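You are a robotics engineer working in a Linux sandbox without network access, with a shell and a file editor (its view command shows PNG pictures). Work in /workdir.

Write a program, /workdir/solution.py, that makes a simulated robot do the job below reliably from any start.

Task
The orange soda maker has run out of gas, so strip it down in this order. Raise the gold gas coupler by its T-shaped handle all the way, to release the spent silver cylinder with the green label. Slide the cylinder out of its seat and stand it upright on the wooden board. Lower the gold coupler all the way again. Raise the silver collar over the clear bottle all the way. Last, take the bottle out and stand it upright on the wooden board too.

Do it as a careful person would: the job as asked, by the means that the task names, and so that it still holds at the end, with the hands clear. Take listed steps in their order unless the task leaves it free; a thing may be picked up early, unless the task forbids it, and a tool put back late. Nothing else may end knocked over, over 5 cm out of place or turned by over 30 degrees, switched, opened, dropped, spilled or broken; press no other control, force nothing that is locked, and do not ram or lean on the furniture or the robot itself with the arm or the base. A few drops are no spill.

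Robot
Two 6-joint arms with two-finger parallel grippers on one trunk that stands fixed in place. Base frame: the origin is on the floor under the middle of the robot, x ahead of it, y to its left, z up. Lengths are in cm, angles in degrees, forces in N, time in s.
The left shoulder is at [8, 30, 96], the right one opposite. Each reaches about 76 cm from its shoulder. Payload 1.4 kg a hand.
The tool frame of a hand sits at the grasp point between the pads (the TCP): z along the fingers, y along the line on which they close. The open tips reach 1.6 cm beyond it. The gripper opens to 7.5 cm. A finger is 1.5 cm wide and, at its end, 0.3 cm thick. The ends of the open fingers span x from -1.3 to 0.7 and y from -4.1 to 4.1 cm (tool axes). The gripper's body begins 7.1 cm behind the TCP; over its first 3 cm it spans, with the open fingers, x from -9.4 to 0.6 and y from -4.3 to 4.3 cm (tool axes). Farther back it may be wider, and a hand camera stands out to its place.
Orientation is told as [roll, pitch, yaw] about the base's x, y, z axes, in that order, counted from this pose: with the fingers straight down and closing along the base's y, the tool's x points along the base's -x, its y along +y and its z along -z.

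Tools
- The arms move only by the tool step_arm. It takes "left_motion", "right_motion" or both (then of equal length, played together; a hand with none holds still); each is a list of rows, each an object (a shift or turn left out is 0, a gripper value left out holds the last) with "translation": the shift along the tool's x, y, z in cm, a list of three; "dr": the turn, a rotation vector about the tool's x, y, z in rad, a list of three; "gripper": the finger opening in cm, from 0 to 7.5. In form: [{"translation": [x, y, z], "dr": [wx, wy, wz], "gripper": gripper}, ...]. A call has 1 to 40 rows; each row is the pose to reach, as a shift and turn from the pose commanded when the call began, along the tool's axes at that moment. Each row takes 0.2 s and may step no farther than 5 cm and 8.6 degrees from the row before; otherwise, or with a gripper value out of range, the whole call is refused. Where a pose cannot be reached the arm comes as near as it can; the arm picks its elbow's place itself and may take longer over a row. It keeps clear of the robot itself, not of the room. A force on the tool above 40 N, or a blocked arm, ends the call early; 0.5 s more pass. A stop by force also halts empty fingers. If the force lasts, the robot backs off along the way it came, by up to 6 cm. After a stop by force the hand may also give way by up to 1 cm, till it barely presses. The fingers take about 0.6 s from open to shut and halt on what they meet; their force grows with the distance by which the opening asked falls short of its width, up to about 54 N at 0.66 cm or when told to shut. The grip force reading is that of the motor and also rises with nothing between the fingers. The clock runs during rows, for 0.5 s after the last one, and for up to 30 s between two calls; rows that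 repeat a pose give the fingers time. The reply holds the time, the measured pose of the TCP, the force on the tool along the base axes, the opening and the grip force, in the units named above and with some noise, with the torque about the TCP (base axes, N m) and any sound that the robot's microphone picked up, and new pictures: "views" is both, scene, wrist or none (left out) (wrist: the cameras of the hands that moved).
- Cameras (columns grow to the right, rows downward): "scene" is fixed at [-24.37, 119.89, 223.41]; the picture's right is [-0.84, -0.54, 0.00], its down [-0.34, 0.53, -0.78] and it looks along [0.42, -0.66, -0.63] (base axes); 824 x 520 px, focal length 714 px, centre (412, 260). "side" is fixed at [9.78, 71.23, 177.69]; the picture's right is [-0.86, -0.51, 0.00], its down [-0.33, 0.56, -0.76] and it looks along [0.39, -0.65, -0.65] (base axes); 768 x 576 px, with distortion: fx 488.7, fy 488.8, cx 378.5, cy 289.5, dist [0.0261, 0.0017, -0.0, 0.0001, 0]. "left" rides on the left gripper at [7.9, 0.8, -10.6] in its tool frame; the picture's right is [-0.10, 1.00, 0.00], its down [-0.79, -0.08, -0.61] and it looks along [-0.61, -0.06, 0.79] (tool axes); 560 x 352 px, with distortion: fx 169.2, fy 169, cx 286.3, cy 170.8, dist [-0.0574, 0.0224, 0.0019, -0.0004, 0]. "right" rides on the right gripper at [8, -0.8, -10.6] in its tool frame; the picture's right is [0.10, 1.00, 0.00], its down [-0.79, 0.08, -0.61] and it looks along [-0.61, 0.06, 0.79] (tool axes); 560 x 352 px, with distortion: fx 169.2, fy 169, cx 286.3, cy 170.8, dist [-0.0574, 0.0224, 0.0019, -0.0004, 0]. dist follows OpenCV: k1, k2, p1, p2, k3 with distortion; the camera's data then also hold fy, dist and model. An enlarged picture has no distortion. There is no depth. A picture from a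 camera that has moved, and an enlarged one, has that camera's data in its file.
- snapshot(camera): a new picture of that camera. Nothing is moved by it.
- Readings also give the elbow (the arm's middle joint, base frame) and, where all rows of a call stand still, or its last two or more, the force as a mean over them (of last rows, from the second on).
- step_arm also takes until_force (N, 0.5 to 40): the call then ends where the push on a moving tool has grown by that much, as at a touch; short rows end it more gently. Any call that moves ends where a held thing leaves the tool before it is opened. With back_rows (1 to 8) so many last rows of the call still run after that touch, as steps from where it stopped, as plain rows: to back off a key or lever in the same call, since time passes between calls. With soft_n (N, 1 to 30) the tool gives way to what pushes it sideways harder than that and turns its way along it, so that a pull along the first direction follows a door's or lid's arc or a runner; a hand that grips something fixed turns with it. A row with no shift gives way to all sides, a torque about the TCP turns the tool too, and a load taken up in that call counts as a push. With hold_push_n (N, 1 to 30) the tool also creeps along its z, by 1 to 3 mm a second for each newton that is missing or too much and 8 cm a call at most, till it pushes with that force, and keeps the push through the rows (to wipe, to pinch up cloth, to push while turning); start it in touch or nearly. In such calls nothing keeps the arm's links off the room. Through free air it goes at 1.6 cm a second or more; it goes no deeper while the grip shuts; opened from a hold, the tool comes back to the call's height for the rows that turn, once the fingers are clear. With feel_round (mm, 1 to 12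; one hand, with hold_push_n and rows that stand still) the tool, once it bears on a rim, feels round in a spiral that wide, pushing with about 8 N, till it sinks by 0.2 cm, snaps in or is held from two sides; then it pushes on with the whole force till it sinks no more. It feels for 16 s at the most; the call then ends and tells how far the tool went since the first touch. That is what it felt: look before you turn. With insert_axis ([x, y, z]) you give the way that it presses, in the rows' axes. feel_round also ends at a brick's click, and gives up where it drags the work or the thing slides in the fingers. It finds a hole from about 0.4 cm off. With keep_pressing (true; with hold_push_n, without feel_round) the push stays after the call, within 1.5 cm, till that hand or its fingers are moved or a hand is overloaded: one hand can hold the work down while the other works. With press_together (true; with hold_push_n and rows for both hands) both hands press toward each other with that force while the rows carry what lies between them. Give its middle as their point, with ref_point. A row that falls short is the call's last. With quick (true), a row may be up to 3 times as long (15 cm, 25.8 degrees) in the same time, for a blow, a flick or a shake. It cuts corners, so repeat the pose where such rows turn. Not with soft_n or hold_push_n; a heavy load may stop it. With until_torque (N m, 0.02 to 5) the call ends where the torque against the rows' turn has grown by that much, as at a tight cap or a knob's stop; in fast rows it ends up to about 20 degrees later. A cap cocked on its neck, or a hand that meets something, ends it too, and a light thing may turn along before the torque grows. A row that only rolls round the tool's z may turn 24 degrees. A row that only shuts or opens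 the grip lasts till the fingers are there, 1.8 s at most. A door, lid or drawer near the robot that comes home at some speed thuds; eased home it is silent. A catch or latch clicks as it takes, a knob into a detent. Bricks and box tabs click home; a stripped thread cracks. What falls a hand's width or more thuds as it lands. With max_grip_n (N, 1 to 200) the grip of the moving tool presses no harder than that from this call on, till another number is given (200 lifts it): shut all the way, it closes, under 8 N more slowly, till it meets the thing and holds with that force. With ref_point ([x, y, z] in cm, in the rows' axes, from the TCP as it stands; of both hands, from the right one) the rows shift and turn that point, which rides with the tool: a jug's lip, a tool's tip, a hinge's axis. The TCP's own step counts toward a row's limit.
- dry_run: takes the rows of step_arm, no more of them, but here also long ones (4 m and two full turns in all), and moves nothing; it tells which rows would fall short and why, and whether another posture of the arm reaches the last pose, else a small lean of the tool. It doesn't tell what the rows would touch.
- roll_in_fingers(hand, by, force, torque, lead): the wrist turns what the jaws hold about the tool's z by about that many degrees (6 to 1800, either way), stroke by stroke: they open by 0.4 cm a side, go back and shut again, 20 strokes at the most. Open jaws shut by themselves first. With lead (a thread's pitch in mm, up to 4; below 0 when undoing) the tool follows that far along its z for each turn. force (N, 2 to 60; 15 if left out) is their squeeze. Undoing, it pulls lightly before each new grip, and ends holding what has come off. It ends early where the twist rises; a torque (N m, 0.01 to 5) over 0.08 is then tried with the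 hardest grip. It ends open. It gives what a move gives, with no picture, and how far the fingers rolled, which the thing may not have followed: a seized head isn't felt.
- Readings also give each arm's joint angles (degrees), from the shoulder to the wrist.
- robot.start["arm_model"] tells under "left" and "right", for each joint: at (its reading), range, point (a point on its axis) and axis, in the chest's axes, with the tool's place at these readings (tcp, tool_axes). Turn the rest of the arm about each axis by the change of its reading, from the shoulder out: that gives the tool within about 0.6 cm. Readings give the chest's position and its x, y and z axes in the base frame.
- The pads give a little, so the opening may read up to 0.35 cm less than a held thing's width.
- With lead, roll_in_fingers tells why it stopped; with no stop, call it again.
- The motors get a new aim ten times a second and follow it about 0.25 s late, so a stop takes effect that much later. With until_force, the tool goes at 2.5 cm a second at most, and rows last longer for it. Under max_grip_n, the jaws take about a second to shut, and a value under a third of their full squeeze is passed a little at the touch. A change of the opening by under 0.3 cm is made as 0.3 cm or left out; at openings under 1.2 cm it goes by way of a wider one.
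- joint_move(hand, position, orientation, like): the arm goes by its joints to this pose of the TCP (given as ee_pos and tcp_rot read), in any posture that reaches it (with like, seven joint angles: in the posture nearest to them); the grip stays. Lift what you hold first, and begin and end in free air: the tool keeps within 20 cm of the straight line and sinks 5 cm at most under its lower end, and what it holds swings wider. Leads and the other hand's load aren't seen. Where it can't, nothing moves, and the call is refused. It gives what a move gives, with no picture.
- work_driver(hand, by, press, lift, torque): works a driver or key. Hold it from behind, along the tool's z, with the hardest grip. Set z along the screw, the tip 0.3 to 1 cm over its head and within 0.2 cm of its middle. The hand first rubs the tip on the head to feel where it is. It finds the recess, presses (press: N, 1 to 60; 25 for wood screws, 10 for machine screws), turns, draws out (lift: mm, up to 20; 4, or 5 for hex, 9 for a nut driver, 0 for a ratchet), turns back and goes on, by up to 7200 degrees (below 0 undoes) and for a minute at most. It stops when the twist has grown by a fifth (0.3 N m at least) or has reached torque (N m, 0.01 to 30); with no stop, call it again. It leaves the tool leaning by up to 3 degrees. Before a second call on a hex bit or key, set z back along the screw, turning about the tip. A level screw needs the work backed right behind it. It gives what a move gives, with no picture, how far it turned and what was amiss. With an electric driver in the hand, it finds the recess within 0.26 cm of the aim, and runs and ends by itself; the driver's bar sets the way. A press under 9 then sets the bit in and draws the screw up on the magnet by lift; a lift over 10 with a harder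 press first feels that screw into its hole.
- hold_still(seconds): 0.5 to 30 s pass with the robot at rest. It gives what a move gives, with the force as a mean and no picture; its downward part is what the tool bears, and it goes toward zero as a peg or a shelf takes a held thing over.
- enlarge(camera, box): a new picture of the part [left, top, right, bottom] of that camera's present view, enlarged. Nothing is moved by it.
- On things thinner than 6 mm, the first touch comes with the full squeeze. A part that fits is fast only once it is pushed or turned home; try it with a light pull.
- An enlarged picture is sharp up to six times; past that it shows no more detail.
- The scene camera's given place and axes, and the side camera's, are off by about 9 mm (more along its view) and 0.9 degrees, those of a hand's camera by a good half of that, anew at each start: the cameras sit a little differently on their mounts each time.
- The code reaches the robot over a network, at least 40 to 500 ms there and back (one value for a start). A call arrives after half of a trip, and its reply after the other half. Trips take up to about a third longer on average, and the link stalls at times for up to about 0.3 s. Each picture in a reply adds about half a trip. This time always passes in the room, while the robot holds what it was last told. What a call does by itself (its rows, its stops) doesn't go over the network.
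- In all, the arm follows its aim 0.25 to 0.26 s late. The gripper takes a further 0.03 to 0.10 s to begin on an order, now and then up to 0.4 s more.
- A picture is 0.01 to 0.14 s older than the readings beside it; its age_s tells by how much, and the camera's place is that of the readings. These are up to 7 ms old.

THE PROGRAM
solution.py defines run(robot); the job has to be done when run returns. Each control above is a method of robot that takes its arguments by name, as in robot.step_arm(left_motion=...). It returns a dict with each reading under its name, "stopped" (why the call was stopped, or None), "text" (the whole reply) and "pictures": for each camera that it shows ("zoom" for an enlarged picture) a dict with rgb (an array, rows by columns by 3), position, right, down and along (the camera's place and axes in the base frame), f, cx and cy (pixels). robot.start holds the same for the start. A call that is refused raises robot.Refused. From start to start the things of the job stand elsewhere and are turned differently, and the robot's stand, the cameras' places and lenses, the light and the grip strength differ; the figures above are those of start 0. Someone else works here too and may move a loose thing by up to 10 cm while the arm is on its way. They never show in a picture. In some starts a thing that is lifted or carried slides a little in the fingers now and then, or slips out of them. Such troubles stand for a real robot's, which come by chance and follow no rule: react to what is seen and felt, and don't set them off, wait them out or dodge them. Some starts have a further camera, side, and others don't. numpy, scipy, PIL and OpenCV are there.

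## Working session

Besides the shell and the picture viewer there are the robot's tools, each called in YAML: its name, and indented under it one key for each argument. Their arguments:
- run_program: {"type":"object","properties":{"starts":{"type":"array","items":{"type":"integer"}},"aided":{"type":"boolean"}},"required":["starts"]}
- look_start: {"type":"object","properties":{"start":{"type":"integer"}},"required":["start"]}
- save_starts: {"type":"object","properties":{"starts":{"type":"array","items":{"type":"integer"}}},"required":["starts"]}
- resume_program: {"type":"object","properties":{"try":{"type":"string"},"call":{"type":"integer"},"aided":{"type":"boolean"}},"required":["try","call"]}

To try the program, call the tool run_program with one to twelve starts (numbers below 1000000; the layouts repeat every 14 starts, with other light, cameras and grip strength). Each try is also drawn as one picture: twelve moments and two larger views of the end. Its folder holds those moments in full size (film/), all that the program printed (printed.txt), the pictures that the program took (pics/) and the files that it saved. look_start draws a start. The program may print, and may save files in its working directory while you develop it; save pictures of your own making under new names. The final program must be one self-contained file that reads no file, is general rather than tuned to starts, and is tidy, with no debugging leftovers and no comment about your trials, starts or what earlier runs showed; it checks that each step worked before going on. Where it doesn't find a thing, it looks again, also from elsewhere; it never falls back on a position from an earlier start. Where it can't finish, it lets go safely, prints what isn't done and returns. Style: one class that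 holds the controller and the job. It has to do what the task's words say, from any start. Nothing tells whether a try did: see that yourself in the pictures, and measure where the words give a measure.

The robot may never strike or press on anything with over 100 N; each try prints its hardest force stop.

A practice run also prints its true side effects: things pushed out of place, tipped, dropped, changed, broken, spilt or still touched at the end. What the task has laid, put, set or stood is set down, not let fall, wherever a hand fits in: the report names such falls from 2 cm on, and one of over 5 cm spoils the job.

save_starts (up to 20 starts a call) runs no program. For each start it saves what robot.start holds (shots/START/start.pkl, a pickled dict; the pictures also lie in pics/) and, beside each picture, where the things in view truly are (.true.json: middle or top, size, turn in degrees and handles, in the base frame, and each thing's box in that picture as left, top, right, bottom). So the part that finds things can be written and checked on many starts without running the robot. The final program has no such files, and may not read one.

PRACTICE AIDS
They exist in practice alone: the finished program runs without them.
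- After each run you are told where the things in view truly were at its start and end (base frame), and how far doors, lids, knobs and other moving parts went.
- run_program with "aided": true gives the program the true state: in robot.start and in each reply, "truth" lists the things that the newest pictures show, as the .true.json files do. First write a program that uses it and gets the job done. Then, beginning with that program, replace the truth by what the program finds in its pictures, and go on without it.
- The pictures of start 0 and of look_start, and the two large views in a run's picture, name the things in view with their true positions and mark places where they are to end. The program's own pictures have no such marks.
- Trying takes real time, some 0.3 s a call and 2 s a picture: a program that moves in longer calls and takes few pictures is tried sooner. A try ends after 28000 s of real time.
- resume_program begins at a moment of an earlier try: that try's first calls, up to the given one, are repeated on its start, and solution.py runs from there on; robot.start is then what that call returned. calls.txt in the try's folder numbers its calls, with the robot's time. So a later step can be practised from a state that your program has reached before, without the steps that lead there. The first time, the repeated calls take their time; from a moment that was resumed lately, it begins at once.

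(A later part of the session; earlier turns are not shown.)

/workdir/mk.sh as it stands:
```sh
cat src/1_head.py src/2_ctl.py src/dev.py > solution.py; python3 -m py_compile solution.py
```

run_program:
  starts: [100,101,102,103,104,105,106,107,108,109,110,111]
  aided: false

```text
start 100: the program ran to its end; ended at 378 s after 204 calls; force stops 0; side effects: none; picture: runs/047_start100/film.png
truly, at the start (base frame, cm): gas coupler middle [60.7, -17.5, 121.3], slid to -0.0 (shut 0.0, open 5.2); gas cylinder middle [63.0, -17.5, 106.2], turned 180.0 degrees; wooden board middle [63.0, 23.4, 92.1], turned 2.0 degrees; soda maker collar middle [63.0, -1.6, 116.6], slid to 4.5 (shut 0.0, open 4.5); soda bottle middle [63.0, -2.8, 103.8], turned 180.0 degrees; dish cloth middle [58.2, -53.2, 91.1], its own corners [[48.8, -43.4, 91.1], [48.3, -62.1, 91.1], [67.1, -62.7, 91.1], [67.6, -44.1, 91.1]], 100% lying open; candle drawer middle [70.4, -42.0, 76.9], slid to 0.0 (shut 0.0, open 41.0); ice drawer middle [73.0, -43.0, 95.5], slid to 0.0 (shut 0.0, open 14.0); ice button middle [67.5, -37.0, 113.0], slid to -0.0 (shut 0.0, open 0.2); soda maker middle [63.0, -9.0, 109.5], turned 180.0 degrees; cutlery drawer middle [70.7, 23.0, 77.1], slid to 0.0 (shut 0.0, open 41.0); milk jug middle [65.3, 52.1, 96.0], turned -80.0 degrees
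truly, at the end (base frame, cm): gas coupler middle [60.7, -17.7, 121.3], slid to -0.0 (shut 0.0, open 5.2); gas cylinder middle [66.8, 29.3, 106.8], turned -153.0 degrees; wooden board middle [63.0, 23.4, 92.1], turned 1.0 degrees; soda maker collar middle [63.1, -1.8, 121.1], slid to 0.01 (shut 0.0, open 4.5); soda bottle middle [56.6, 17.3, 104.4], turned 177.0 degrees
truly, parts that move: gas coupler slides from 0 (shut) to 52 (open) mm: -0 at the start, -0 to 52 on the way, -0 at the end; soda maker collar slides from 0 (shut) to 45 (open) mm: 45 at the start, -0 to 45 on the way, 0.1 at the end; candle drawer slides from 0 (shut) to 410 (open) mm: 0 at the start, 0 to 0 on the way, 0 at the end; ice drawer slides from 0 (shut) to 140 (open) mm: 0 at the start, 0 to 0 on the way, 0 at the end; ice button slides from 0 (shut) to 2 (open) mm: -0 at the start, -0 to -0 on the way, -0 at the end; cutlery drawer slides from 0 (shut) to 410 (open) mm: 0 at the start, 0 to 0 on the way, 0 at the end; fizz button slides from 0 (shut) to 2 (open) mm: -0 at the start, -0 to -0 on the way, -0 at the end
The soda maker is stripped down.

start 101: the program ran to its end; ended at 396 s after 201 calls; force stops 0; side effects: none; picture: runs/047_start101/film.png
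truly, at the start (base frame, cm): gas coupler middle [60.7, -17.5, 121.3], slid to -0.0 (shut 0.0, open 5.2); gas cylinder middle [63.0, -17.5, 106.2], turned 180.0 degrees; wooden board middle [62.1, 24.8, 92.1], turned -180.0 degrees; soda maker collar middle [63.0, -1.6, 116.6], slid to 4.5 (shut 0.0, open 4.5); soda bottle middle [63.0, -2.8, 103.8], turned 180.0 degrees; dish cloth middle [58.2, -53.2, 91.1], its own corners [[48.8, -43.4, 91.1], [48.3, -62.1, 91.1], [67.1, -62.7, 91.1], [67.6, -44.1, 91.1]], 100% lying open; candle drawer middle [70.4, -42.0, 76.9], slid to 0.0 (shut 0.0, open 41.0); ice drawer middle [73.0, -43.0, 95.5], slid to 0.0 (shut 0.0, open 14.0); ice button middle [67.5, -37.0, 113.0], slid to -0.0 (shut 0.0, open 0.2); soda maker middle [63.0, -9.0, 109.5], turned 180.0 degrees; cutlery drawer middle [70.7, 23.0, 77.1], slid to 0.0 (shut 0.0, open 41.0); milk jug middle [65.3, 52.1, 96.0], turned -80.0 degrees
truly, at the end (base frame, cm): gas coupler middle [60.6, -18.2, 121.3], slid to -0.0 (shut 0.0, open 5.2); gas cylinder middle [66.8, 29.3, 106.8], turned -154.0 degrees; wooden board middle [62.1, 24.8, 92.1], turned -180.0 degrees; soda maker collar middle [63.1, -2.3, 121.1], slid to 0.01 (shut 0.0, open 4.5); soda bottle middle [55.5, 18.7, 104.4], turned 177.0 degrees
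truly, parts that move: gas coupler slides from 0 (shut) to 52 (open) mm: -0 at the start, -0 to 52 on the way, -0 at the end; soda maker collar slides from 0 (shut) to 45 (open) mm: 45 at the start, 0 to 45 on the way, 0.1 at the end; candle drawer slides from 0 (shut) to 410 (open) mm: 0 at the start, 0 to 0 on the way, 0 at the end; ice drawer slides from 0 (shut) to 140 (open) mm: 0 at the start, 0 to 0 on the way, 0 at the end; ice button slides from 0 (shut) to 2 (open) mm: -0 at the start, -0 to -0 on the way, -0 at the end; cutlery drawer slides from 0 (shut) to 410 (open) mm: 0 at the start, 0 to 0 on the way, 0 at the end; fizz button slides from 0 (shut) to 2 (open) mm: -0 at the start, -0 to -0 on the way, -0 at the end; froth button slides from 0 (shut) to 2 (open) mm: -0 at the start, -0 to -0 on the way, -0 at the end
The soda maker is stripped down.

start 102: the program ran to its end; ended at 457 s after 228 calls; force stops 4, the hardest at 40 N; side effects: none; picture: runs/047_start102/film.png
truly, at the start (base frame, cm): gas coupler middle [65.7, -12.5, 121.3], slid to -0.0 (shut 0.0, open 5.2); gas cylinder middle [68.0, -12.5, 106.2], turned 180.0 degrees; wooden board middle [67.7, 29.8, 92.1], turned 179.0 degrees; soda maker collar middle [68.0, 3.4, 116.6], slid to 4.5 (shut 0.0, open 4.5); soda bottle middle [68.0, 2.2, 103.8], turned 180.0 degrees; dish cloth middle [63.2, -48.2, 91.1], its own corners [[53.8, -38.4, 91.1], [53.3, -57.1, 91.1], [72.1, -57.7, 91.1], [72.6, -39.1, 91.1]], 100% lying open; cutlery drawer middle [75.7, 28.0, 77.1], slid to 0.0 (shut 0.0, open 41.0); candle drawer middle [75.4, -37.0, 76.9], slid to 0.0 (shut 0.0, open 41.0); ice drawer middle [78.0, -38.0, 95.5], slid to 0.0 (shut 0.0, open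 14.0); ice button middle [72.5, -32.0, 113.0], slid to -0.0 (shut 0.0, open 0.2); milk jug middle [70.3, 57.1, 96.0], turned -80.0 degrees; soda maker middle [68.0, -4.0, 109.5], turned 180.0 degrees
truly, at the end (base frame, cm): gas coupler middle [64.6, -12.7, 121.3], slid to -0.0 (shut 0.0, open 5.2); gas cylinder middle [66.1, 33.6, 106.8], turned -164.0 degrees; wooden board middle [67.7, 29.8, 92.1], turned 179.0 degrees; soda maker collar middle [66.9, 3.2, 121.1], slid to 0.02 (shut 0.0, open 4.5); soda bottle middle [56.4, 23.8, 104.4], turned 176.0 degrees
truly, parts that move: gas coupler slides from 0 (shut) to 52 (open) mm: -0 at the start, -0 to 52 on the way, -0 at the end; soda maker collar slides from 0 (shut) to 45 (open) mm: 45 at the start, -0 to 45 on the way, 0.2 at the end; cutlery drawer slides from 0 (shut) to 410 (open) mm: 0 at the start, 0 to 0 on the way, 0 at the end; candle drawer slides from 0 (shut) to 410 (open) mm: 0 at the start, 0 to 0 on the way, 0 at the end; ice drawer slides from 0 (shut) to 140 (open) mm: 0 at the start, 0 to 0 on the way, 0 at the end; ice button slides from 0 (shut) to 2 (open) mm: -0 at the start, -0 to -0 on the way, -0 at the end; fizz button slides from 0 (shut) to 2 (open) mm: -0 at the start, -0 to -0 on the way, -0 at the end
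Setback: stopped in row 11 (left hand): the held thing left the tool; the commanded pose is now the measured one
The soda maker is stripped down.

start 103: the program ran to its end; ended at 407 s after 220 calls; force stops 3, the hardest at 40 N; side effects: none; picture: runs/047_start103/film.png
truly, at the start (base frame, cm): gas coupler middle [60.7, -12.5, 121.3], slid to -0.0 (shut 0.0, open 5.2); gas cylinder middle [63.0, -12.5, 106.2], turned 180.0 degrees; wooden board middle [63.3, 30.1, 92.1], turned 87.0 degrees; soda maker collar middle [63.0, 3.4, 116.6], slid to 4.5 (shut 0.0, open 4.5); soda bottle middle [63.0, 2.2, 103.8], turned 180.0 degrees; dish cloth middle [58.2, -48.2, 91.1], its own corners [[48.8, -38.4, 91.1], [48.3, -57.1, 91.1], [67.1, -57.7, 91.1], [67.6, -39.1, 91.1]], 100% lying open; cutlery drawer middle [70.7, 28.0, 77.1], slid to 0.0 (shut 0.0, open 41.0); candle drawer middle [70.4, -37.0, 76.9], slid to 0.0 (shut 0.0, open 41.0); ice drawer middle [73.0, -38.0, 95.5], slid to 0.0 (shut 0.0, open 14.0); ice button middle [67.5, -32.0, 113.0], slid to -0.0 (shut 0.0, open 0.2); milk jug middle [65.3, 57.1, 96.0], turned -80.0 degrees; wrapping drawer middle [70.7, 28.0, 61.2], slid to 0.0 (shut 0.0, open 41.0); soda maker middle [63.0, -4.0, 109.5], turned 180.0 degrees; ice maker middle [84.0, -38.0, 104.5], turned -90.0 degrees
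truly, at the end (base frame, cm): gas coupler middle [59.6, -13.3, 121.3], slid to -0.0 (shut 0.0, open 5.2); gas cylinder middle [66.1, 33.2, 106.8], turned -164.0 degrees; wooden board middle [63.3, 30.1, 92.1], turned 87.0 degrees; soda maker collar middle [62.9, 2.4, 121.1], slid to 0.02 (shut 0.0, open 4.5); soda bottle middle [56.6, 20.2, 104.4], turned -179.0 degrees
truly, parts that move: gas coupler slides from 0 (shut) to 52 (open) mm: -0 at the start, -0 to 52 on the way, -0 at the end; soda maker collar slides from 0 (shut) to 45 (open) mm: 45 at the start, -0 to 45 on the way, 0.2 at the end; cutlery drawer slides from 0 (shut) to 410 (open) mm: 0 at the start, 0 to 0 on the way, 0 at the end; candle drawer slides from 0 (shut) to 410 (open) mm: 0 at the start, 0 to 0 on the way, 0 at the end; ice drawer slides from 0 (shut) to 140 (open) mm: 0 at the start, 0 to 0 on the way, 0 at the end; ice button slides from 0 (shut) to 2 (open) mm: -0 at the start, -0 to -0 on the way, -0 at the end; wrapping drawer slides from 0 (shut) to 410 (open) mm: 0 at the start, 0 to 0 on the way, 0 at the end; fizz button slides from 0 (shut) to 2 (open) mm: -0 at the start, -0 to -0 on the way, -0 at the end
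Setback: stopped in row 11 (right hand): the held thing left the tool; the commanded pose is now the measured one
The soda maker is stripped down.

start 104: the program ran to its end; ended at 413 s after 199 calls; force stops 0; side effects: none; picture: runs/047_start104/film.png
truly, at the start (base frame, cm): gas coupler middle [60.7, -17.5, 121.3], slid to -0.0 (shut 0.0, open 5.2); gas cylinder middle [63.0, -17.5, 106.2], turned 180.0 degrees; wooden board middle [61.6, 24.7, 92.1], turned -177.0 degrees; soda maker collar middle [63.0, -1.6, 116.6], slid to 4.5 (shut 0.0, open 4.5); soda bottle middle [63.0, -2.8, 103.8], turned 180.0 degrees; dish cloth middle [58.2, -53.2, 91.1], its own corners [[48.8, -43.4, 91.1], [48.3, -62.1, 91.1], [67.1, -62.7, 91.1], [67.6, -44.1, 91.1]], 100% lying open; candle drawer middle [70.4, -42.0, 76.9], slid to 0.0 (shut 0.0, open 41.0); ice drawer middle [73.0, -43.0, 95.5], slid to 0.0 (shut 0.0, open 14.0); ice button middle [67.5, -37.0, 113.0], slid to -0.0 (shut 0.0, open 0.2); soda maker middle [63.0, -9.0, 109.5], turned 180.0 degrees; milk jug middle [65.3, 52.1, 96.0], turned -80.0 degrees; cutlery drawer middle [70.7, 23.0, 77.1], slid to 0.0 (shut 0.0, open 41.0)
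truly, at the end (base frame, cm): gas coupler middle [60.6, -17.3, 121.3], slid to -0.0 (shut 0.0, open 5.2); gas cylinder middle [66.1, 30.0, 106.8], turned -160.0 degrees; wooden board middle [61.6, 24.7, 92.1], turned -177.0 degrees; soda maker collar middle [63.1, -1.4, 121.1], slid to 0.01 (shut 0.0, open 4.5); soda bottle middle [55.9, 18.4, 104.4], turned 177.0 degrees
truly, parts that move: gas coupler slides from 0 (shut) to 52 (open) mm: -0 at the start, -0 to 52 on the way, -0 at the end; soda maker collar slides from 0 (shut) to 45 (open) mm: 45 at the start, -0 to 45 on the way, 0.1 at the end; candle drawer slides from 0 (shut) to 410 (open) mm: 0 at the start, 0 to 0 on the way, 0 at the end; ice drawer slides from 0 (shut) to 140 (open) mm: 0 at the start, 0 to 0 on the way, 0 at the end; ice button slides from 0 (shut) to 2 (open) mm: -0 at the start, -0 to -0 on the way, -0 at the end; cutlery drawer slides from 0 (shut) to 410 (open) mm: 0 at the start, 0 to 0 on the way, 0 at the end; fizz button slides from 0 (shut) to 2 (open) mm: -0 at the start, -0 to -0 on the way, -0 at the end; froth button slides from 0 (shut) to 2 (open) mm: -0 at the start, -0 to -0 on the way, -0 at the end
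The soda maker is stripped down.

start 105: the program ran to its end; ended at 554 s after 286 calls; force stops 2, the hardest at 40 N; side effects: none; picture: runs/047_start105/film.png
truly, at the start (base frame, cm): gas coupler middle [60.7, -17.5, 121.3], slid to -0.0 (shut 0.0, open 5.2); gas cylinder middle [63.0, -17.5, 106.2], turned 180.0 degrees; wooden board middle [62.2, 28.1, 92.1], turned 179.0 degrees; soda maker collar middle [63.0, -1.6, 116.6], slid to 4.5 (shut 0.0, open 4.5); soda bottle middle [63.0, -2.8, 103.8], turned 180.0 degrees; dish cloth middle [58.2, -53.2, 91.1], its own corners [[48.8, -43.4, 91.1], [48.3, -62.1, 91.1], [67.1, -62.7, 91.1], [67.6, -44.1, 91.1]], 100% lying open; candle drawer middle [70.4, -42.0, 76.9], slid to 0.0 (shut 0.0, open 41.0); ice drawer middle [73.0, -43.0, 95.5], slid to 0.0 (shut 0.0, open 14.0); ice button middle [67.5, -37.0, 113.0], slid to -0.0 (shut 0.0, open 0.2); soda maker middle [63.0, -9.0, 109.5], turned 180.0 degrees; milk jug middle [65.3, 52.1, 96.0], turned -80.0 degrees; cutlery drawer middle [70.7, 23.0, 77.1], slid to 0.0 (shut 0.0, open 41.0)
truly, at the end (base frame, cm): gas coupler middle [59.7, -17.5, 121.3], slid to -0.0 (shut 0.0, open 5.2); gas cylinder middle [70.1, 30.2, 106.8], turned -144.0 degrees; wooden board middle [62.2, 28.1, 92.1], turned 179.0 degrees; soda maker collar middle [62.8, -1.7, 121.1], slid to 0.01 (shut 0.0, open 4.5); soda bottle middle [57.3, 22.4, 104.4], turned -179.0 degrees
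truly, parts that move: gas coupler slides from 0 (shut) to 52 (open) mm: -0 at the start, -0 to 52 on the way, -0 at the end; soda maker collar slides from 0 (shut) to 45 (open) mm: 45 at the start, 0 to 45 on the way, 0.1 at the end; candle drawer slides from 0 (shut) to 410 (open) mm: 0 at the start, 0 to 0 on the way, 0 at the end; ice drawer slides from 0 (shut) to 140 (open) mm: 0 at the start, 0 to 0 on the way, 0 at the end; ice button slides from 0 (shut) to 2 (open) mm: -0 at the start, -0 to -0 on the way, -0 at the end; cutlery drawer slides from 0 (shut) to 410 (open) mm: 0 at the start, 0 to 0 on the way, 0 at the end; fizz button slides from 0 (shut) to 2 (open) mm: -0 at the start, -0 to -0 on the way, -0 at the end; froth button slides from 0 (shut) to 2 (open) mm: -0 at the start, -0 to -0 on the way, -0 at the end
Setback: stopped in row 11 (right hand): the held thing left the tool; the commanded pose is now the measured one
Setback: stopped in row 13 (right hand): the held thing left the tool; the commanded pose is now the measured one
Setback: the cylinder is not to be seen standing
Setback: stopped in row 12 (left hand): the held thing left the tool; the commanded pose is now the measured one
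The soda maker is stripped down.

start 106: the program ran to its end; ended at 573 s after 258 calls; force stops 0; side effects: none; picture: runs/047_start106/film.png
truly, at the start (base frame, cm): gas coupler middle [60.7, -22.5, 121.3], slid to -0.0 (shut 0.0, open 5.2); gas cylinder middle [63.0, -22.5, 106.2], turned 180.0 degrees; wooden board middle [60.6, 20.7, 92.1], turned -90.0 degrees; soda maker collar middle [63.0, -6.6, 116.6], slid to 4.5 (shut 0.0, open 4.5); soda bottle middle [63.0, -7.8, 103.8], turned 180.0 degrees; milk jug middle [65.3, 47.1, 96.0], turned -80.0 degrees; dish cloth middle [58.2, -58.2, 91.1], its own corners [[48.8, -48.4, 91.1], [48.3, -67.1, 91.1], [67.1, -67.7, 91.1], [67.6, -49.1, 91.1]], 100% lying open; cutlery drawer middle [70.7, 18.0, 77.1], slid to 0.0 (shut 0.0, open 41.0); soda maker middle [63.0, -14.0, 109.5], turned 180.0 degrees; candle drawer middle [70.4, -47.0, 76.9], slid to 0.0 (shut 0.0, open 41.0); ice drawer middle [73.0, -48.0, 95.5], slid to 0.0 (shut 0.0, open 14.0); ice button middle [67.5, -42.0, 113.0], slid to -0.0 (shut 0.0, open 0.2); wrapping drawer middle [70.7, 18.0, 61.2], slid to 0.0 (shut 0.0, open 41.0)
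truly, at the end (base frame, cm): gas coupler middle [61.3, -19.8, 121.3], slid to -0.0 (shut 0.0, open 5.2); gas cylinder middle [66.5, 23.8, 106.8], turned -170.0 degrees; wooden board middle [60.6, 20.7, 92.1], turned -90.0 degrees; soda maker collar middle [64.2, -4.0, 121.1], slid to 0.01 (shut 0.0, open 4.5); soda bottle middle [55.9, 13.3, 104.4], turned 171.0 degrees
truly, parts that move: gas coupler slides from 0 (shut) to 52 (open) mm: -0 at the start, -0 to 52 on the way, -0 at the end; soda maker collar slides from 0 (shut) to 45 (open) mm: 45 at the start, -0 to 45 on the way, 0.1 at the end; cutlery drawer slides from 0 (shut) to 410 (open) mm: 0 at the start, 0 to 0 on the way, 0 at the end; candle drawer slides from 0 (shut) to 410 (open) mm: 0 at the start, 0 to 0 on the way, 0 at the end; ice drawer slides from 0 (shut) to 140 (open) mm: 0 at the start, 0 to 0 on the way, 0 at the end; ice button slides from 0 (shut) to 2 (open) mm: -0 at the start, -0 to -0 on the way, -0 at the end; wrapping drawer slides from 0 (shut) to 410 (open) mm: 0 at the start, 0 to 0 on the way, 0 at the end; fizz button slides from 0 (shut) to 2 (open) mm: -0 at the start, -0 to -0 on the way, -0 at the end
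Setback: the collar stopped short
The soda maker is stripped down.

start 107: the program ran to its end; ended at 366 s after 197 calls; force stops 0; side effects: none; picture: runs/047_start107/film.png
truly, at the start (base frame, cm): gas coupler middle [50.7, -17.5, 121.3], slid to -0.0 (shut 0.0, open 5.2); gas cylinder middle [53.0, -17.5, 106.2], turned 180.0 degrees; wooden board middle [52.9, 25.5, 92.1], turned 89.0 degrees; soda maker collar middle [53.0, -1.6, 116.6], slid to 4.5 (shut 0.0, open 4.5); soda bottle middle [53.0, -2.8, 103.8], turned 180.0 degrees; dish cloth middle [48.2, -53.2, 91.1], its own corners [[38.8, -43.4, 91.1], [38.3, -62.1, 91.1], [57.1, -62.7, 91.1], [57.6, -44.1, 91.1]], 100% lying open; cutlery drawer middle [60.7, 23.0, 77.1], slid to 0.0 (shut 0.0, open 41.0); candle drawer middle [60.4, -42.0, 76.9], slid to 0.0 (shut 0.0, open 41.0); milk jug middle [55.3, 52.1, 96.0], turned -80.0 degrees; ice drawer middle [63.0, -43.0, 95.5], slid to 0.0 (shut 0.0, open 14.0); ice button middle [57.5, -37.0, 113.0], slid to -0.0 (shut 0.0, open 0.2); soda maker middle [53.0, -9.0, 109.5], turned 180.0 degrees; wrapping drawer middle [60.7, 23.0, 61.2], slid to 0.0 (shut 0.0, open 41.0); ice maker middle [74.0, -43.0, 104.5], turned -90.0 degrees
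truly, at the end (base frame, cm): gas coupler middle [50.5, -17.8, 121.3], slid to -0.0 (shut 0.0, open 5.2); gas cylinder middle [59.1, 29.3, 106.8], turned -151.0 degrees; wooden board middle [52.9, 25.5, 92.1], turned 89.0 degrees; soda maker collar middle [53.0, -1.9, 121.1], slid to 0.01 (shut 0.0, open 4.5); soda bottle middle [46.8, 15.3, 104.4], turned 171.0 degrees; dish cloth middle [48.2, -53.2, 91.1], its own corners [[38.8, -43.4, 91.1], [38.3, -62.1, 91.1], [57.1, -62.7, 91.1], [57.6, -44.1, 91.1]], 100% lying open; milk jug middle [55.3, 52.1, 96.0], turned -80.0 degrees
truly, parts that move: gas coupler slides from 0 (shut) to 52 (open) mm: -0 at the start, -0 to 52 on the way, -0 at the end; soda maker collar slides from 0 (shut) to 45 (open) mm: 45 at the start, -0 to 45 on the way, 0.1 at the end; cutlery drawer slides from 0 (shut) to 410 (open) mm: 0 at the start, 0 to 0 on the way, 0 at the end; candle drawer slides from 0 (shut) to 410 (open) mm: 0 at the start, 0 to 0 on the way, 0 at the end; ice drawer slides from 0 (shut) to 140 (open) mm: 0 at the start, 0 to 0 on the way, 0 at the end; ice button slides from 0 (shut) to 2 (open) mm: -0 at the start, -0 to -0 on the way, -0 at the end; wrapping drawer slides from 0 (shut) to 410 (open) mm: 0 at the start, 0 to 0 on the way, 0 at the end; fizz button slides from 0 (shut) to 2 (open) mm: -0 at the start, -0 to -0 on the way, -0 at the end
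The soda maker is stripped down.

start 108: the program ran to its end; ended at 404 s after 199 calls; force stops 2, the hardest at 40 N; side effects: none; picture: runs/047_start108/film.png
truly, at the start (base frame, cm): gas coupler middle [65.7, -12.5, 121.3], slid to -0.0 (shut 0.0, open 5.2); gas cylinder middle [68.0, -12.5, 106.2], turned 180.0 degrees; wooden board middle [64.1, 28.2, 92.1], turned -88.0 degrees; soda maker collar middle [68.0, 3.4, 116.6], slid to 4.5 (shut 0.0, open 4.5); soda bottle middle [68.0, 2.2, 103.8], turned 180.0 degrees; dish cloth middle [63.2, -48.2, 91.1], its own corners [[53.8, -38.4, 91.1], [53.3, -57.1, 91.1], [72.1, -57.7, 91.1], [72.6, -39.1, 91.1]], 100% lying open; cutlery drawer middle [75.7, 28.0, 77.1], slid to 0.0 (shut 0.0, open 41.0); candle drawer middle [75.4, -37.0, 76.9], slid to 0.0 (shut 0.0, open 41.0); ice drawer middle [78.0, -38.0, 95.5], slid to 0.0 (shut 0.0, open 14.0); ice button middle [72.5, -32.0, 113.0], slid to -0.0 (shut 0.0, open 0.2); milk jug middle [70.3, 57.1, 96.0], turned -80.0 degrees; soda maker middle [68.0, -4.0, 109.5], turned 180.0 degrees
truly, at the end (base frame, cm): gas coupler middle [64.7, -13.7, 121.3], slid to -0.0 (shut 0.0, open 5.2); gas cylinder middle [69.6, 33.0, 106.8], turned -160.0 degrees; wooden board middle [64.1, 28.2, 92.1], turned -88.0 degrees; soda maker collar middle [67.7, 2.2, 121.1], slid to 0.01 (shut 0.0, open 4.5); soda bottle middle [61.4, 20.5, 104.4], turned -179.0 degrees
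truly, parts that move: gas coupler slides from 0 (shut) to 52 (open) mm: -0 at the start, -0 to 52 on the way, -0 at the end; soda maker collar slides from 0 (shut) to 45 (open) mm: 45 at the start, -0 to 45 on the way, 0.1 at the end; cutlery drawer slides from 0 (shut) to 410 (open) mm: 0 at the start, 0 to 0 on the way, 0 at the end; candle drawer slides from 0 (shut) to 410 (open) mm: 0 at the start, 0 to 0 on the way, 0 at the end; ice drawer slides from 0 (shut) to 140 (open) mm: 0 at the start, 0 to 0 on the way, 0 at the end; ice button slides from 0 (shut) to 2 (open) mm: -0 at the start, -0 to -0 on the way, -0 at the end; fizz button slides from 0 (shut) to 2 (open) mm: -0 at the start, -0 to -0 on the way, -0 at the end; froth button slides from 0 (shut) to 2 (open) mm: -0 at the start, -0 to -0 on the way, -0 at the end
The soda maker is stripped down.

start 109: the program ran to its end; ended at 379 s after 201 calls; force stops 0; side effects: none; picture: runs/047_start109/film.png
truly, at the start (base frame, cm): gas coupler middle [60.7, -12.5, 121.3], slid to -0.0 (shut 0.0, open 5.2); gas cylinder middle [63.0, -12.5, 106.2], turned 180.0 degrees; wooden board middle [64.9, 28.8, 92.1], turned 94.0 degrees; soda maker collar middle [63.0, 3.4, 116.6], slid to 4.5 (shut 0.0, open 4.5); soda bottle middle [63.0, 2.2, 103.8], turned 180.0 degrees; dish cloth middle [58.2, -48.2, 91.1], its own corners [[48.8, -38.4, 91.1], [48.3, -57.1, 91.1], [67.1, -57.7, 91.1], [67.6, -39.1, 91.1]], 100% lying open; cutlery drawer middle [70.7, 28.0, 77.1], slid to 0.0 (shut 0.0, open 41.0); candle drawer middle [70.4, -37.0, 76.9], slid to 0.0 (shut 0.0, open 41.0); ice drawer middle [73.0, -38.0, 95.5], slid to 0.0 (shut 0.0, open 14.0); ice button middle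 [67.5, -32.0, 113.0], slid to -0.0 (shut 0.0, open 0.2); milk jug middle [65.3, 57.1, 96.0], turned -80.0 degrees; soda maker middle [63.0, -4.0, 109.5], turned 180.0 degrees; wrapping drawer middle [70.7, 28.0, 61.2], slid to 0.0 (shut 0.0, open 41.0); ice maker middle [84.0, -38.0, 104.5], turned -90.0 degrees
truly, at the end (base frame, cm): gas coupler middle [61.4, -11.8, 121.3], slid to -0.0 (shut 0.0, open 5.2); gas cylinder middle [68.5, 35.2, 106.8], turned -154.0 degrees; wooden board middle [64.9, 28.8, 92.1], turned 94.0 degrees; soda maker collar middle [63.0, 4.3, 121.1], slid to 0.01 (shut 0.0, open 4.5); soda bottle middle [59.7, 22.0, 104.4], turned -179.0 degrees
truly, parts that move: gas coupler slides from 0 (shut) to 52 (open) mm: -0 at the start, -0 to 52 on the way, -0 at the end; soda maker collar slides from 0 (shut) to 45 (open) mm: 45 at the start, -0 to 45 on the way, 0.1 at the end; cutlery drawer slides from 0 (shut) to 410 (open) mm: 0 at the start, 0 to 0 on the way, 0 at the end; candle drawer slides from 0 (shut) to 410 (open) mm: 0 at the start, 0 to 0 on the way, 0 at the end; ice drawer slides from 0 (shut) to 140 (open) mm: 0 at the start, 0 to 0 on the way, 0 at the end; ice button slides from 0 (shut) to 2 (open) mm: -0 at the start, -0 to -0 on the way, -0 at the end; wrapping drawer slides from 0 (shut) to 410 (open) mm: 0 at the start, 0 to 0 on the way, 0 at the end; fizz button slides from 0 (shut) to 2 (open) mm: -0 at the start, -0 to -0 on the way, -0 at the end
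The soda maker is stripped down.

start 110: the program ran to its end; ended at 377 s after 193 calls; force stops 0; side effects: none; picture: runs/047_start110/film.png
truly, at the start (base frame, cm): gas coupler middle [60.7, -17.5, 121.3], slid to -0.0 (shut 0.0, open 5.2); gas cylinder middle [63.0, -17.5, 106.2], turned 180.0 degrees; wooden board middle [61.4, 26.2, 92.1], turned 90.0 degrees; soda maker collar middle [63.0, -1.6, 116.6], slid to 4.5 (shut 0.0, open 4.5); soda bottle middle [63.0, -2.8, 103.8], turned 180.0 degrees; dish cloth middle [58.2, -53.2, 91.1], its own corners [[48.8, -43.4, 91.1], [48.3, -62.1, 91.1], [67.1, -62.7, 91.1], [67.6, -44.1, 91.1]], 100% lying open; cutlery drawer middle [70.7, 23.0, 77.1], slid to 0.0 (shut 0.0, open 41.0); candle drawer middle [70.4, -42.0, 76.9], slid to 0.0 (shut 0.0, open 41.0); milk jug middle [65.3, 52.1, 96.0], turned -80.0 degrees; ice drawer middle [73.0, -43.0, 95.5], slid to 0.0 (shut 0.0, open 14.0); ice button middle [67.5, -37.0, 113.0], slid to -0.0 (shut 0.0, open 0.2); soda maker middle [63.0, -9.0, 109.5], turned 180.0 degrees; wrapping drawer middle [70.7, 23.0, 61.2], slid to 0.0 (shut 0.0, open 41.0)
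truly, at the end (base frame, cm): gas coupler middle [61.3, -17.4, 121.3], slid to -0.0 (shut 0.0, open 5.2); gas cylinder middle [66.4, 31.4, 106.8], turned -150.0 degrees; wooden board middle [61.4, 26.2, 92.1], turned 89.0 degrees; soda maker collar middle [63.3, -1.4, 121.1], slid to 0.01 (shut 0.0, open 4.5); soda bottle middle [55.5, 15.5, 104.5], turned 173.0 degrees
truly, parts that move: gas coupler slides from 0 (shut) to 52 (open) mm: -0 at the start, -0 to 52 on the way, -0 at the end; soda maker collar slides from 0 (shut) to 45 (open) mm: 45 at the start, -0 to 45 on the way, 0.1 at the end; cutlery drawer slides from 0 (shut) to 410 (open) mm: 0 at the start, 0 to 0 on the way, 0 at the end; candle drawer slides from 0 (shut) to 410 (open) mm: 0 at the start, 0 to 0 on the way, 0 at the end; ice drawer slides from 0 (shut) to 140 (open) mm: 0 at the start, 0 to 0 on the way, 0 at the end; ice button slides from 0 (shut) to 2 (open) mm: -0 at the start, -0 to -0 on the way, -0 at the end; wrapping drawer slides from 0 (shut) to 410 (open) mm: 0 at the start, 0 to 0 on the way, 0 at the end; fizz button slides from 0 (shut) to 2 (open) mm: -0 at the start, -0 to -0 on the way, -0 at the end
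The soda maker is stripped down.

start 111: the program ran to its end; ended at 387 s after 203 calls; force stops 1, the hardest at 40 N; side effects: none; picture: runs/047_start111/film.png
truly, at the start (base frame, cm): gas coupler middle [60.7, -17.5, 121.3], slid to -0.0 (shut 0.0, open 5.2); gas cylinder middle [63.0, -17.5, 106.2], turned 180.0 degrees; wooden board middle [65.1, 24.5, 92.1], turned 99.0 degrees; soda maker collar middle [63.0, -1.6, 116.6], slid to 4.5 (shut 0.0, open 4.5); soda bottle middle [63.0, -2.8, 103.8], turned 180.0 degrees; dish cloth middle [58.2, -53.2, 91.1], its own corners [[48.8, -43.4, 91.1], [48.3, -62.1, 91.1], [67.1, -62.7, 91.1], [67.6, -44.1, 91.1]], 100% lying open; cutlery drawer middle [70.7, 23.0, 77.1], slid to 0.0 (shut 0.0, open 41.0); candle drawer middle [70.4, -42.0, 76.9], slid to 0.0 (shut 0.0, open 41.0); milk jug middle [65.3, 52.1, 96.0], turned -80.0 degrees; ice drawer middle [73.0, -43.0, 95.5], slid to 0.0 (shut 0.0, open 14.0); ice button middle [67.5, -37.0, 113.0], slid to -0.0 (shut 0.0, open 0.2); soda maker middle [63.0, -9.0, 109.5], turned 180.0 degrees; wrapping drawer middle [70.7, 23.0, 61.2], slid to 0.0 (shut 0.0, open 41.0)
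truly, at the end (base frame, cm): gas coupler middle [60.1, -17.9, 121.3], slid to -0.0 (shut 0.0, open 5.2); gas cylinder middle [66.5, 29.9, 106.8], turned -153.0 degrees; wooden board middle [65.1, 24.5, 92.1], turned 99.0 degrees; soda maker collar middle [62.7, -2.1, 121.1], slid to 0.01 (shut 0.0, open 4.5); soda bottle middle [60.0, 15.8, 104.4], turned 175.0 degrees
truly, parts that move: gas coupler slides from 0 (shut) to 52 (open) mm: -0 at the start, -0 to 52 on the way, -0 at the end; soda maker collar slides from 0 (shut) to 45 (open) mm: 45 at the start, -0 to 45 on the way, 0.1 at the end; cutlery drawer slides from 0 (shut) to 410 (open) mm: 0 at the start, 0 to 0 on the way, 0 at the end; candle drawer slides from 0 (shut) to 410 (open) mm: 0 at the start, 0 to 0 on the way, 0 at the end; ice drawer slides from 0 (shut) to 140 (open) mm: 0 at the start, 0 to 0 on the way, 0 at the end; ice button slides from 0 (shut) to 2 (open) mm: -0 at the start, -0 to -0 on the way, -0 at the end; wrapping drawer slides from 0 (shut) to 410 (open) mm: 0 at the start, 0 to 0 on the way, 0 at the end; fizz button slides from 0 (shut) to 2 (open) mm: -0 at the start, -0 to -0 on the way, -0 at the end
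The soda maker is stripped down.
```

View /workdir/runs/047_start105/film.png

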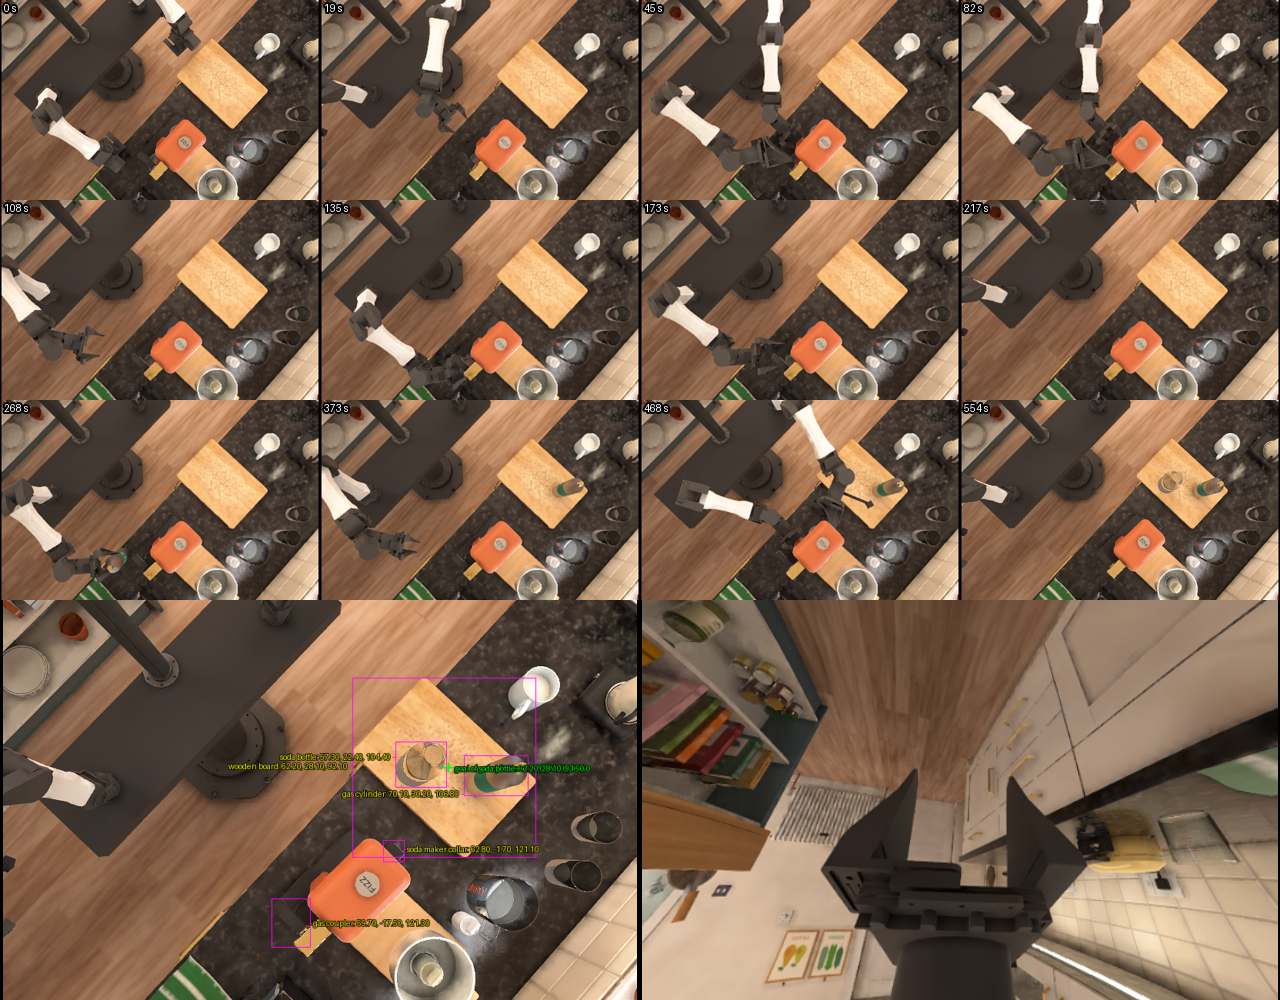

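View /workdir/runs/047_start106/film.png

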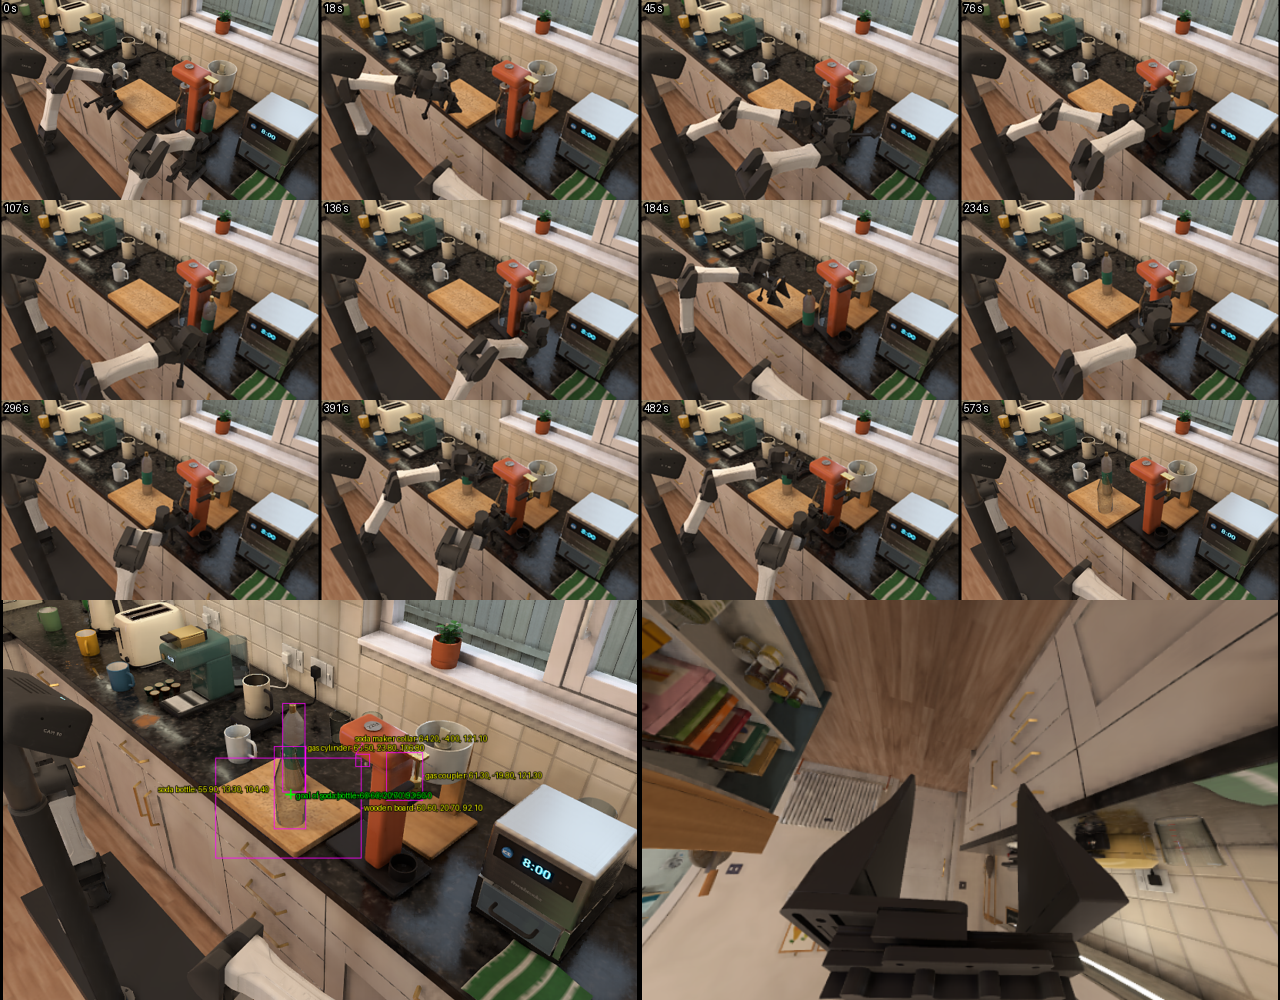

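```bash
cd /workdir; ls runs/047_start106; cat runs/047_start106/printed.txt; wc -l runs/047_start106/calls.txt; sed -n 100,215p runs/047_start106/calls.txt | cut -c1-170
```

```text
calls.txt
film
film.png
pics
printed.txt
solution.py
Setback: the collar stopped short
The soda maker is stripped down.
258 runs/047_start106/calls.txt
100 219.9 s enlarge
101 225.1 s step_arm
102 227.0 s step_arm
103 228.1 s step_arm
104 229.8 s step_arm
105 233.7 s step_arm
106 234.8 s step_arm
107 236.5 s step_arm
108 237.6 s step_arm
109 239.1 s step_arm
110 241.0 s step_arm
111 242.4 s step_arm
112 245.7 s step_arm
113 249.0 s step_arm
114 252.3 s step_arm
115 255.6 s step_arm
116 256.9 s step_arm
117 257.9 s step_arm
118 259.2 s step_arm
119 261.7 s step_arm
120 265.6 s step_arm
121 267.1 s step_arm
122 268.1 s step_arm
123 273.3 s step_arm
124 273.7 s enlarge
125 274.6 s enlarge
126 279.7 s step_arm
127 281.6 s step_arm
128 282.7 s step_arm
129 284.7 s step_arm
130 287.0 s step_arm
131 288.1 s step_arm
132 290.3 s step_arm
133 291.4 s step_arm
134 292.8 s step_arm
135 294.0 s step_arm
136 296.0 s step_arm
137 297.1 s step_arm
138 298.9 s step_arm
139 302.3 s step_arm
140 305.8 s step_arm
141 306.9 s step_arm
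142 308.7 s step_arm
143 312.6 s step_arm
144 313.6 s step_arm
145 315.4 s step_arm
146 316.4 s step_arm
147 317.9 s step_arm
148 319.8 s step_arm
149 321.0 s step_arm
150 324.4 s step_arm
151 327.5 s step_arm
152 330.7 s step_arm
153 333.8 s step_arm
154 338.4 s step_arm
155 343.2 s step_arm
156 346.2 s step_arm
157 349.1 s step_arm
158 351.9 s step_arm
159 354.6 s step_arm
160 357.5 s step_arm
161 360.6 s step_arm
162 363.7 s step_arm
163 366.8 s step_arm
164 369.6 s step_arm
165 372.4 s step_arm
166 375.5 s step_arm
167 378.6 s step_arm
168 381.7 s step_arm
169 384.8 s step_arm
170 387.8 s step_arm
171 390.8 s step_arm
172 393.9 s step_arm
173 397.0 s step_arm
174 398.1 s step_arm
175 399.1 s step_arm
176 400.6 s step_arm
177 403.0 s step_arm
178 404.3 s step_arm
179 406.8 s step_arm
180 412.9 s step_arm
181 414.0 s joint_move
182 421.3 s step_arm
183 422.4 s joint_move
184 422.9 s enlarge
185 423.7 s enlarge
186 428.8 s step_arm
187 430.6 s step_arm
188 432.2 s step_arm
189 433.3 s step_arm
190 434.8 s step_arm
191 437.0 s step_arm
192 438.1 s step_arm
193 440.2 s step_arm
194 441.4 s step_arm
195 442.5 s step_arm
196 443.9 s step_arm
197 445.0 s step_arm
198 446.9 s step_arm
199 448.0 s step_arm
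200 449.8 s step_arm
201 453.4 s step_arm
202 456.7 s step_arm
203 458.0 s step_arm
204 459.1 s step_arm
205 460.8 s step_arm
206 464.8 s step_arm
207 465.9 s step_arm
208 467.8 s step_arm
209 468.9 s step_arm
210 470.5 s step_arm
211 472.4 s step_arm
212 473.7 s step_arm
213 476.5 s step_arm
214 479.3 s step_arm
215 482.2 s step_arm
```

```bash
cd /workdir && cp solution.py solution_v8_final.py && sh mk.sh && cat lg.sh && cat rep.py | head -40
```

```text
# usage: lg.sh dir [grep pattern] [width]
grep -E "${2:-.}" $1/log.txt | grep -v '^  File\|^    [a-z~^]*[.^~(:]\|^    raise\|^    return\|Traceback' | sed 's/  */ /g; s/\[ /[/g; s/ \]/]/g; s/\. / /g; s/\.\]/]/g; s/np.float64//g; s/; the commanded pose is now the measured one//' | cut -c1-${3:-200}
import re,sys,numpy as np
def vec(s): return np.array([float(v) for v in s.split()])
for d in sys.argv[1:]:
    L=open(d+'/log.txt').read().split('\n'); out=[d.split('/')[-1]]
    phase=''; m0=None; last=None; touches=[]; shares=[]; strokes=0; tilts=[]
    for l in L:
        if l.startswith('cameras'): out.append(('2' if 'side' in l else '1')+'cam'+('L' if float(l.split('[')[-1].split()[1])>40 else 'R' if float(l.split('[')[-1].split()[1])<-40 else 'O'))
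        if l.startswith('>>'):
            w=l.split(); 
            if w[1] in('grasp','drive','carry','release','survey','find_slider','put_down'): phase=w[1]+(':'+w[3][:3] if w[1] in('grasp','drive') else '')
            if w[1]=='drive': strokes=0
        m=re.search(r'\| m\[(.*?)\]t(\d+) y(-?\d+) cp (\S+) col (\S+) cyl\[(.*?)\]t(\d+) bot\[(.*?)\]t(\d+)',l)
        if m:
            p=vec(m[1])
            if m0 is None: m0=p
            if last is not None and np.linalg.norm(p-last)>.25 and not phase.startswith('drive'): touches.append('%s@%s:%.1f'%(phase,l.split()[0],np.linalg.norm(p-last)))
            last=p; yaw=m[3]
        if re.match(r'\d+ \d+s ',l) and phase.startswith('drive'): strokes+=1
        f=re.match(r'\s+(fit\S+) share (\S+)',l)
        if f: shares.append((float(f[2]),f[1]))
        if 'done drive' in l: out.append('%s%s'%('' if 'True' in l else 'FAIL', re.findall(r"\{'coupler': ([\d.]+), 'collar': ([\d.]+)\}",l.replace('np.float64',''))[-1][int(phase.endswith('col'))].replace('.0','N')))
        if 'done release' in l and m: out.append('rel[%s]'%','.join((m[6] if 'stand_bottle' not in '\n'.join(L[:L.index(l)]) else m[8]).split()))
        if 'done weigh' in l: out.append('w'+'/'.join(re.findall(r': (-?[\d.]+)',l.split('}')[0])))
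        t=re.match(r'\s+thing\S+ (\w+) at \[(.*?)\] q(\S+) true \[(.*?)\]',l)
        if t and (float(t[3])<.68 or np.linalg.norm(vec(t[2])-vec(t[4]))>1.2): out.append('%s q%s e%.1f'%(t[1][:3],t[3],np.linalg.norm(vec(t[2])-vec(t[4]))))
        if l.startswith('!! setback in') and ('move_slider' in l or 'stand_' in l or 'survey' in l): out.append('SETBACK('+l[14:60]+')')
    print(' '.join(out),'| moved',(last-m0).round(1) if last is not None else '','yaw',yaw if last is not None else '','| low',[ '%s:%.2f'%(b[3:6],a) for a,b in sorted(shares)[:3]],'| touch',touches)
```

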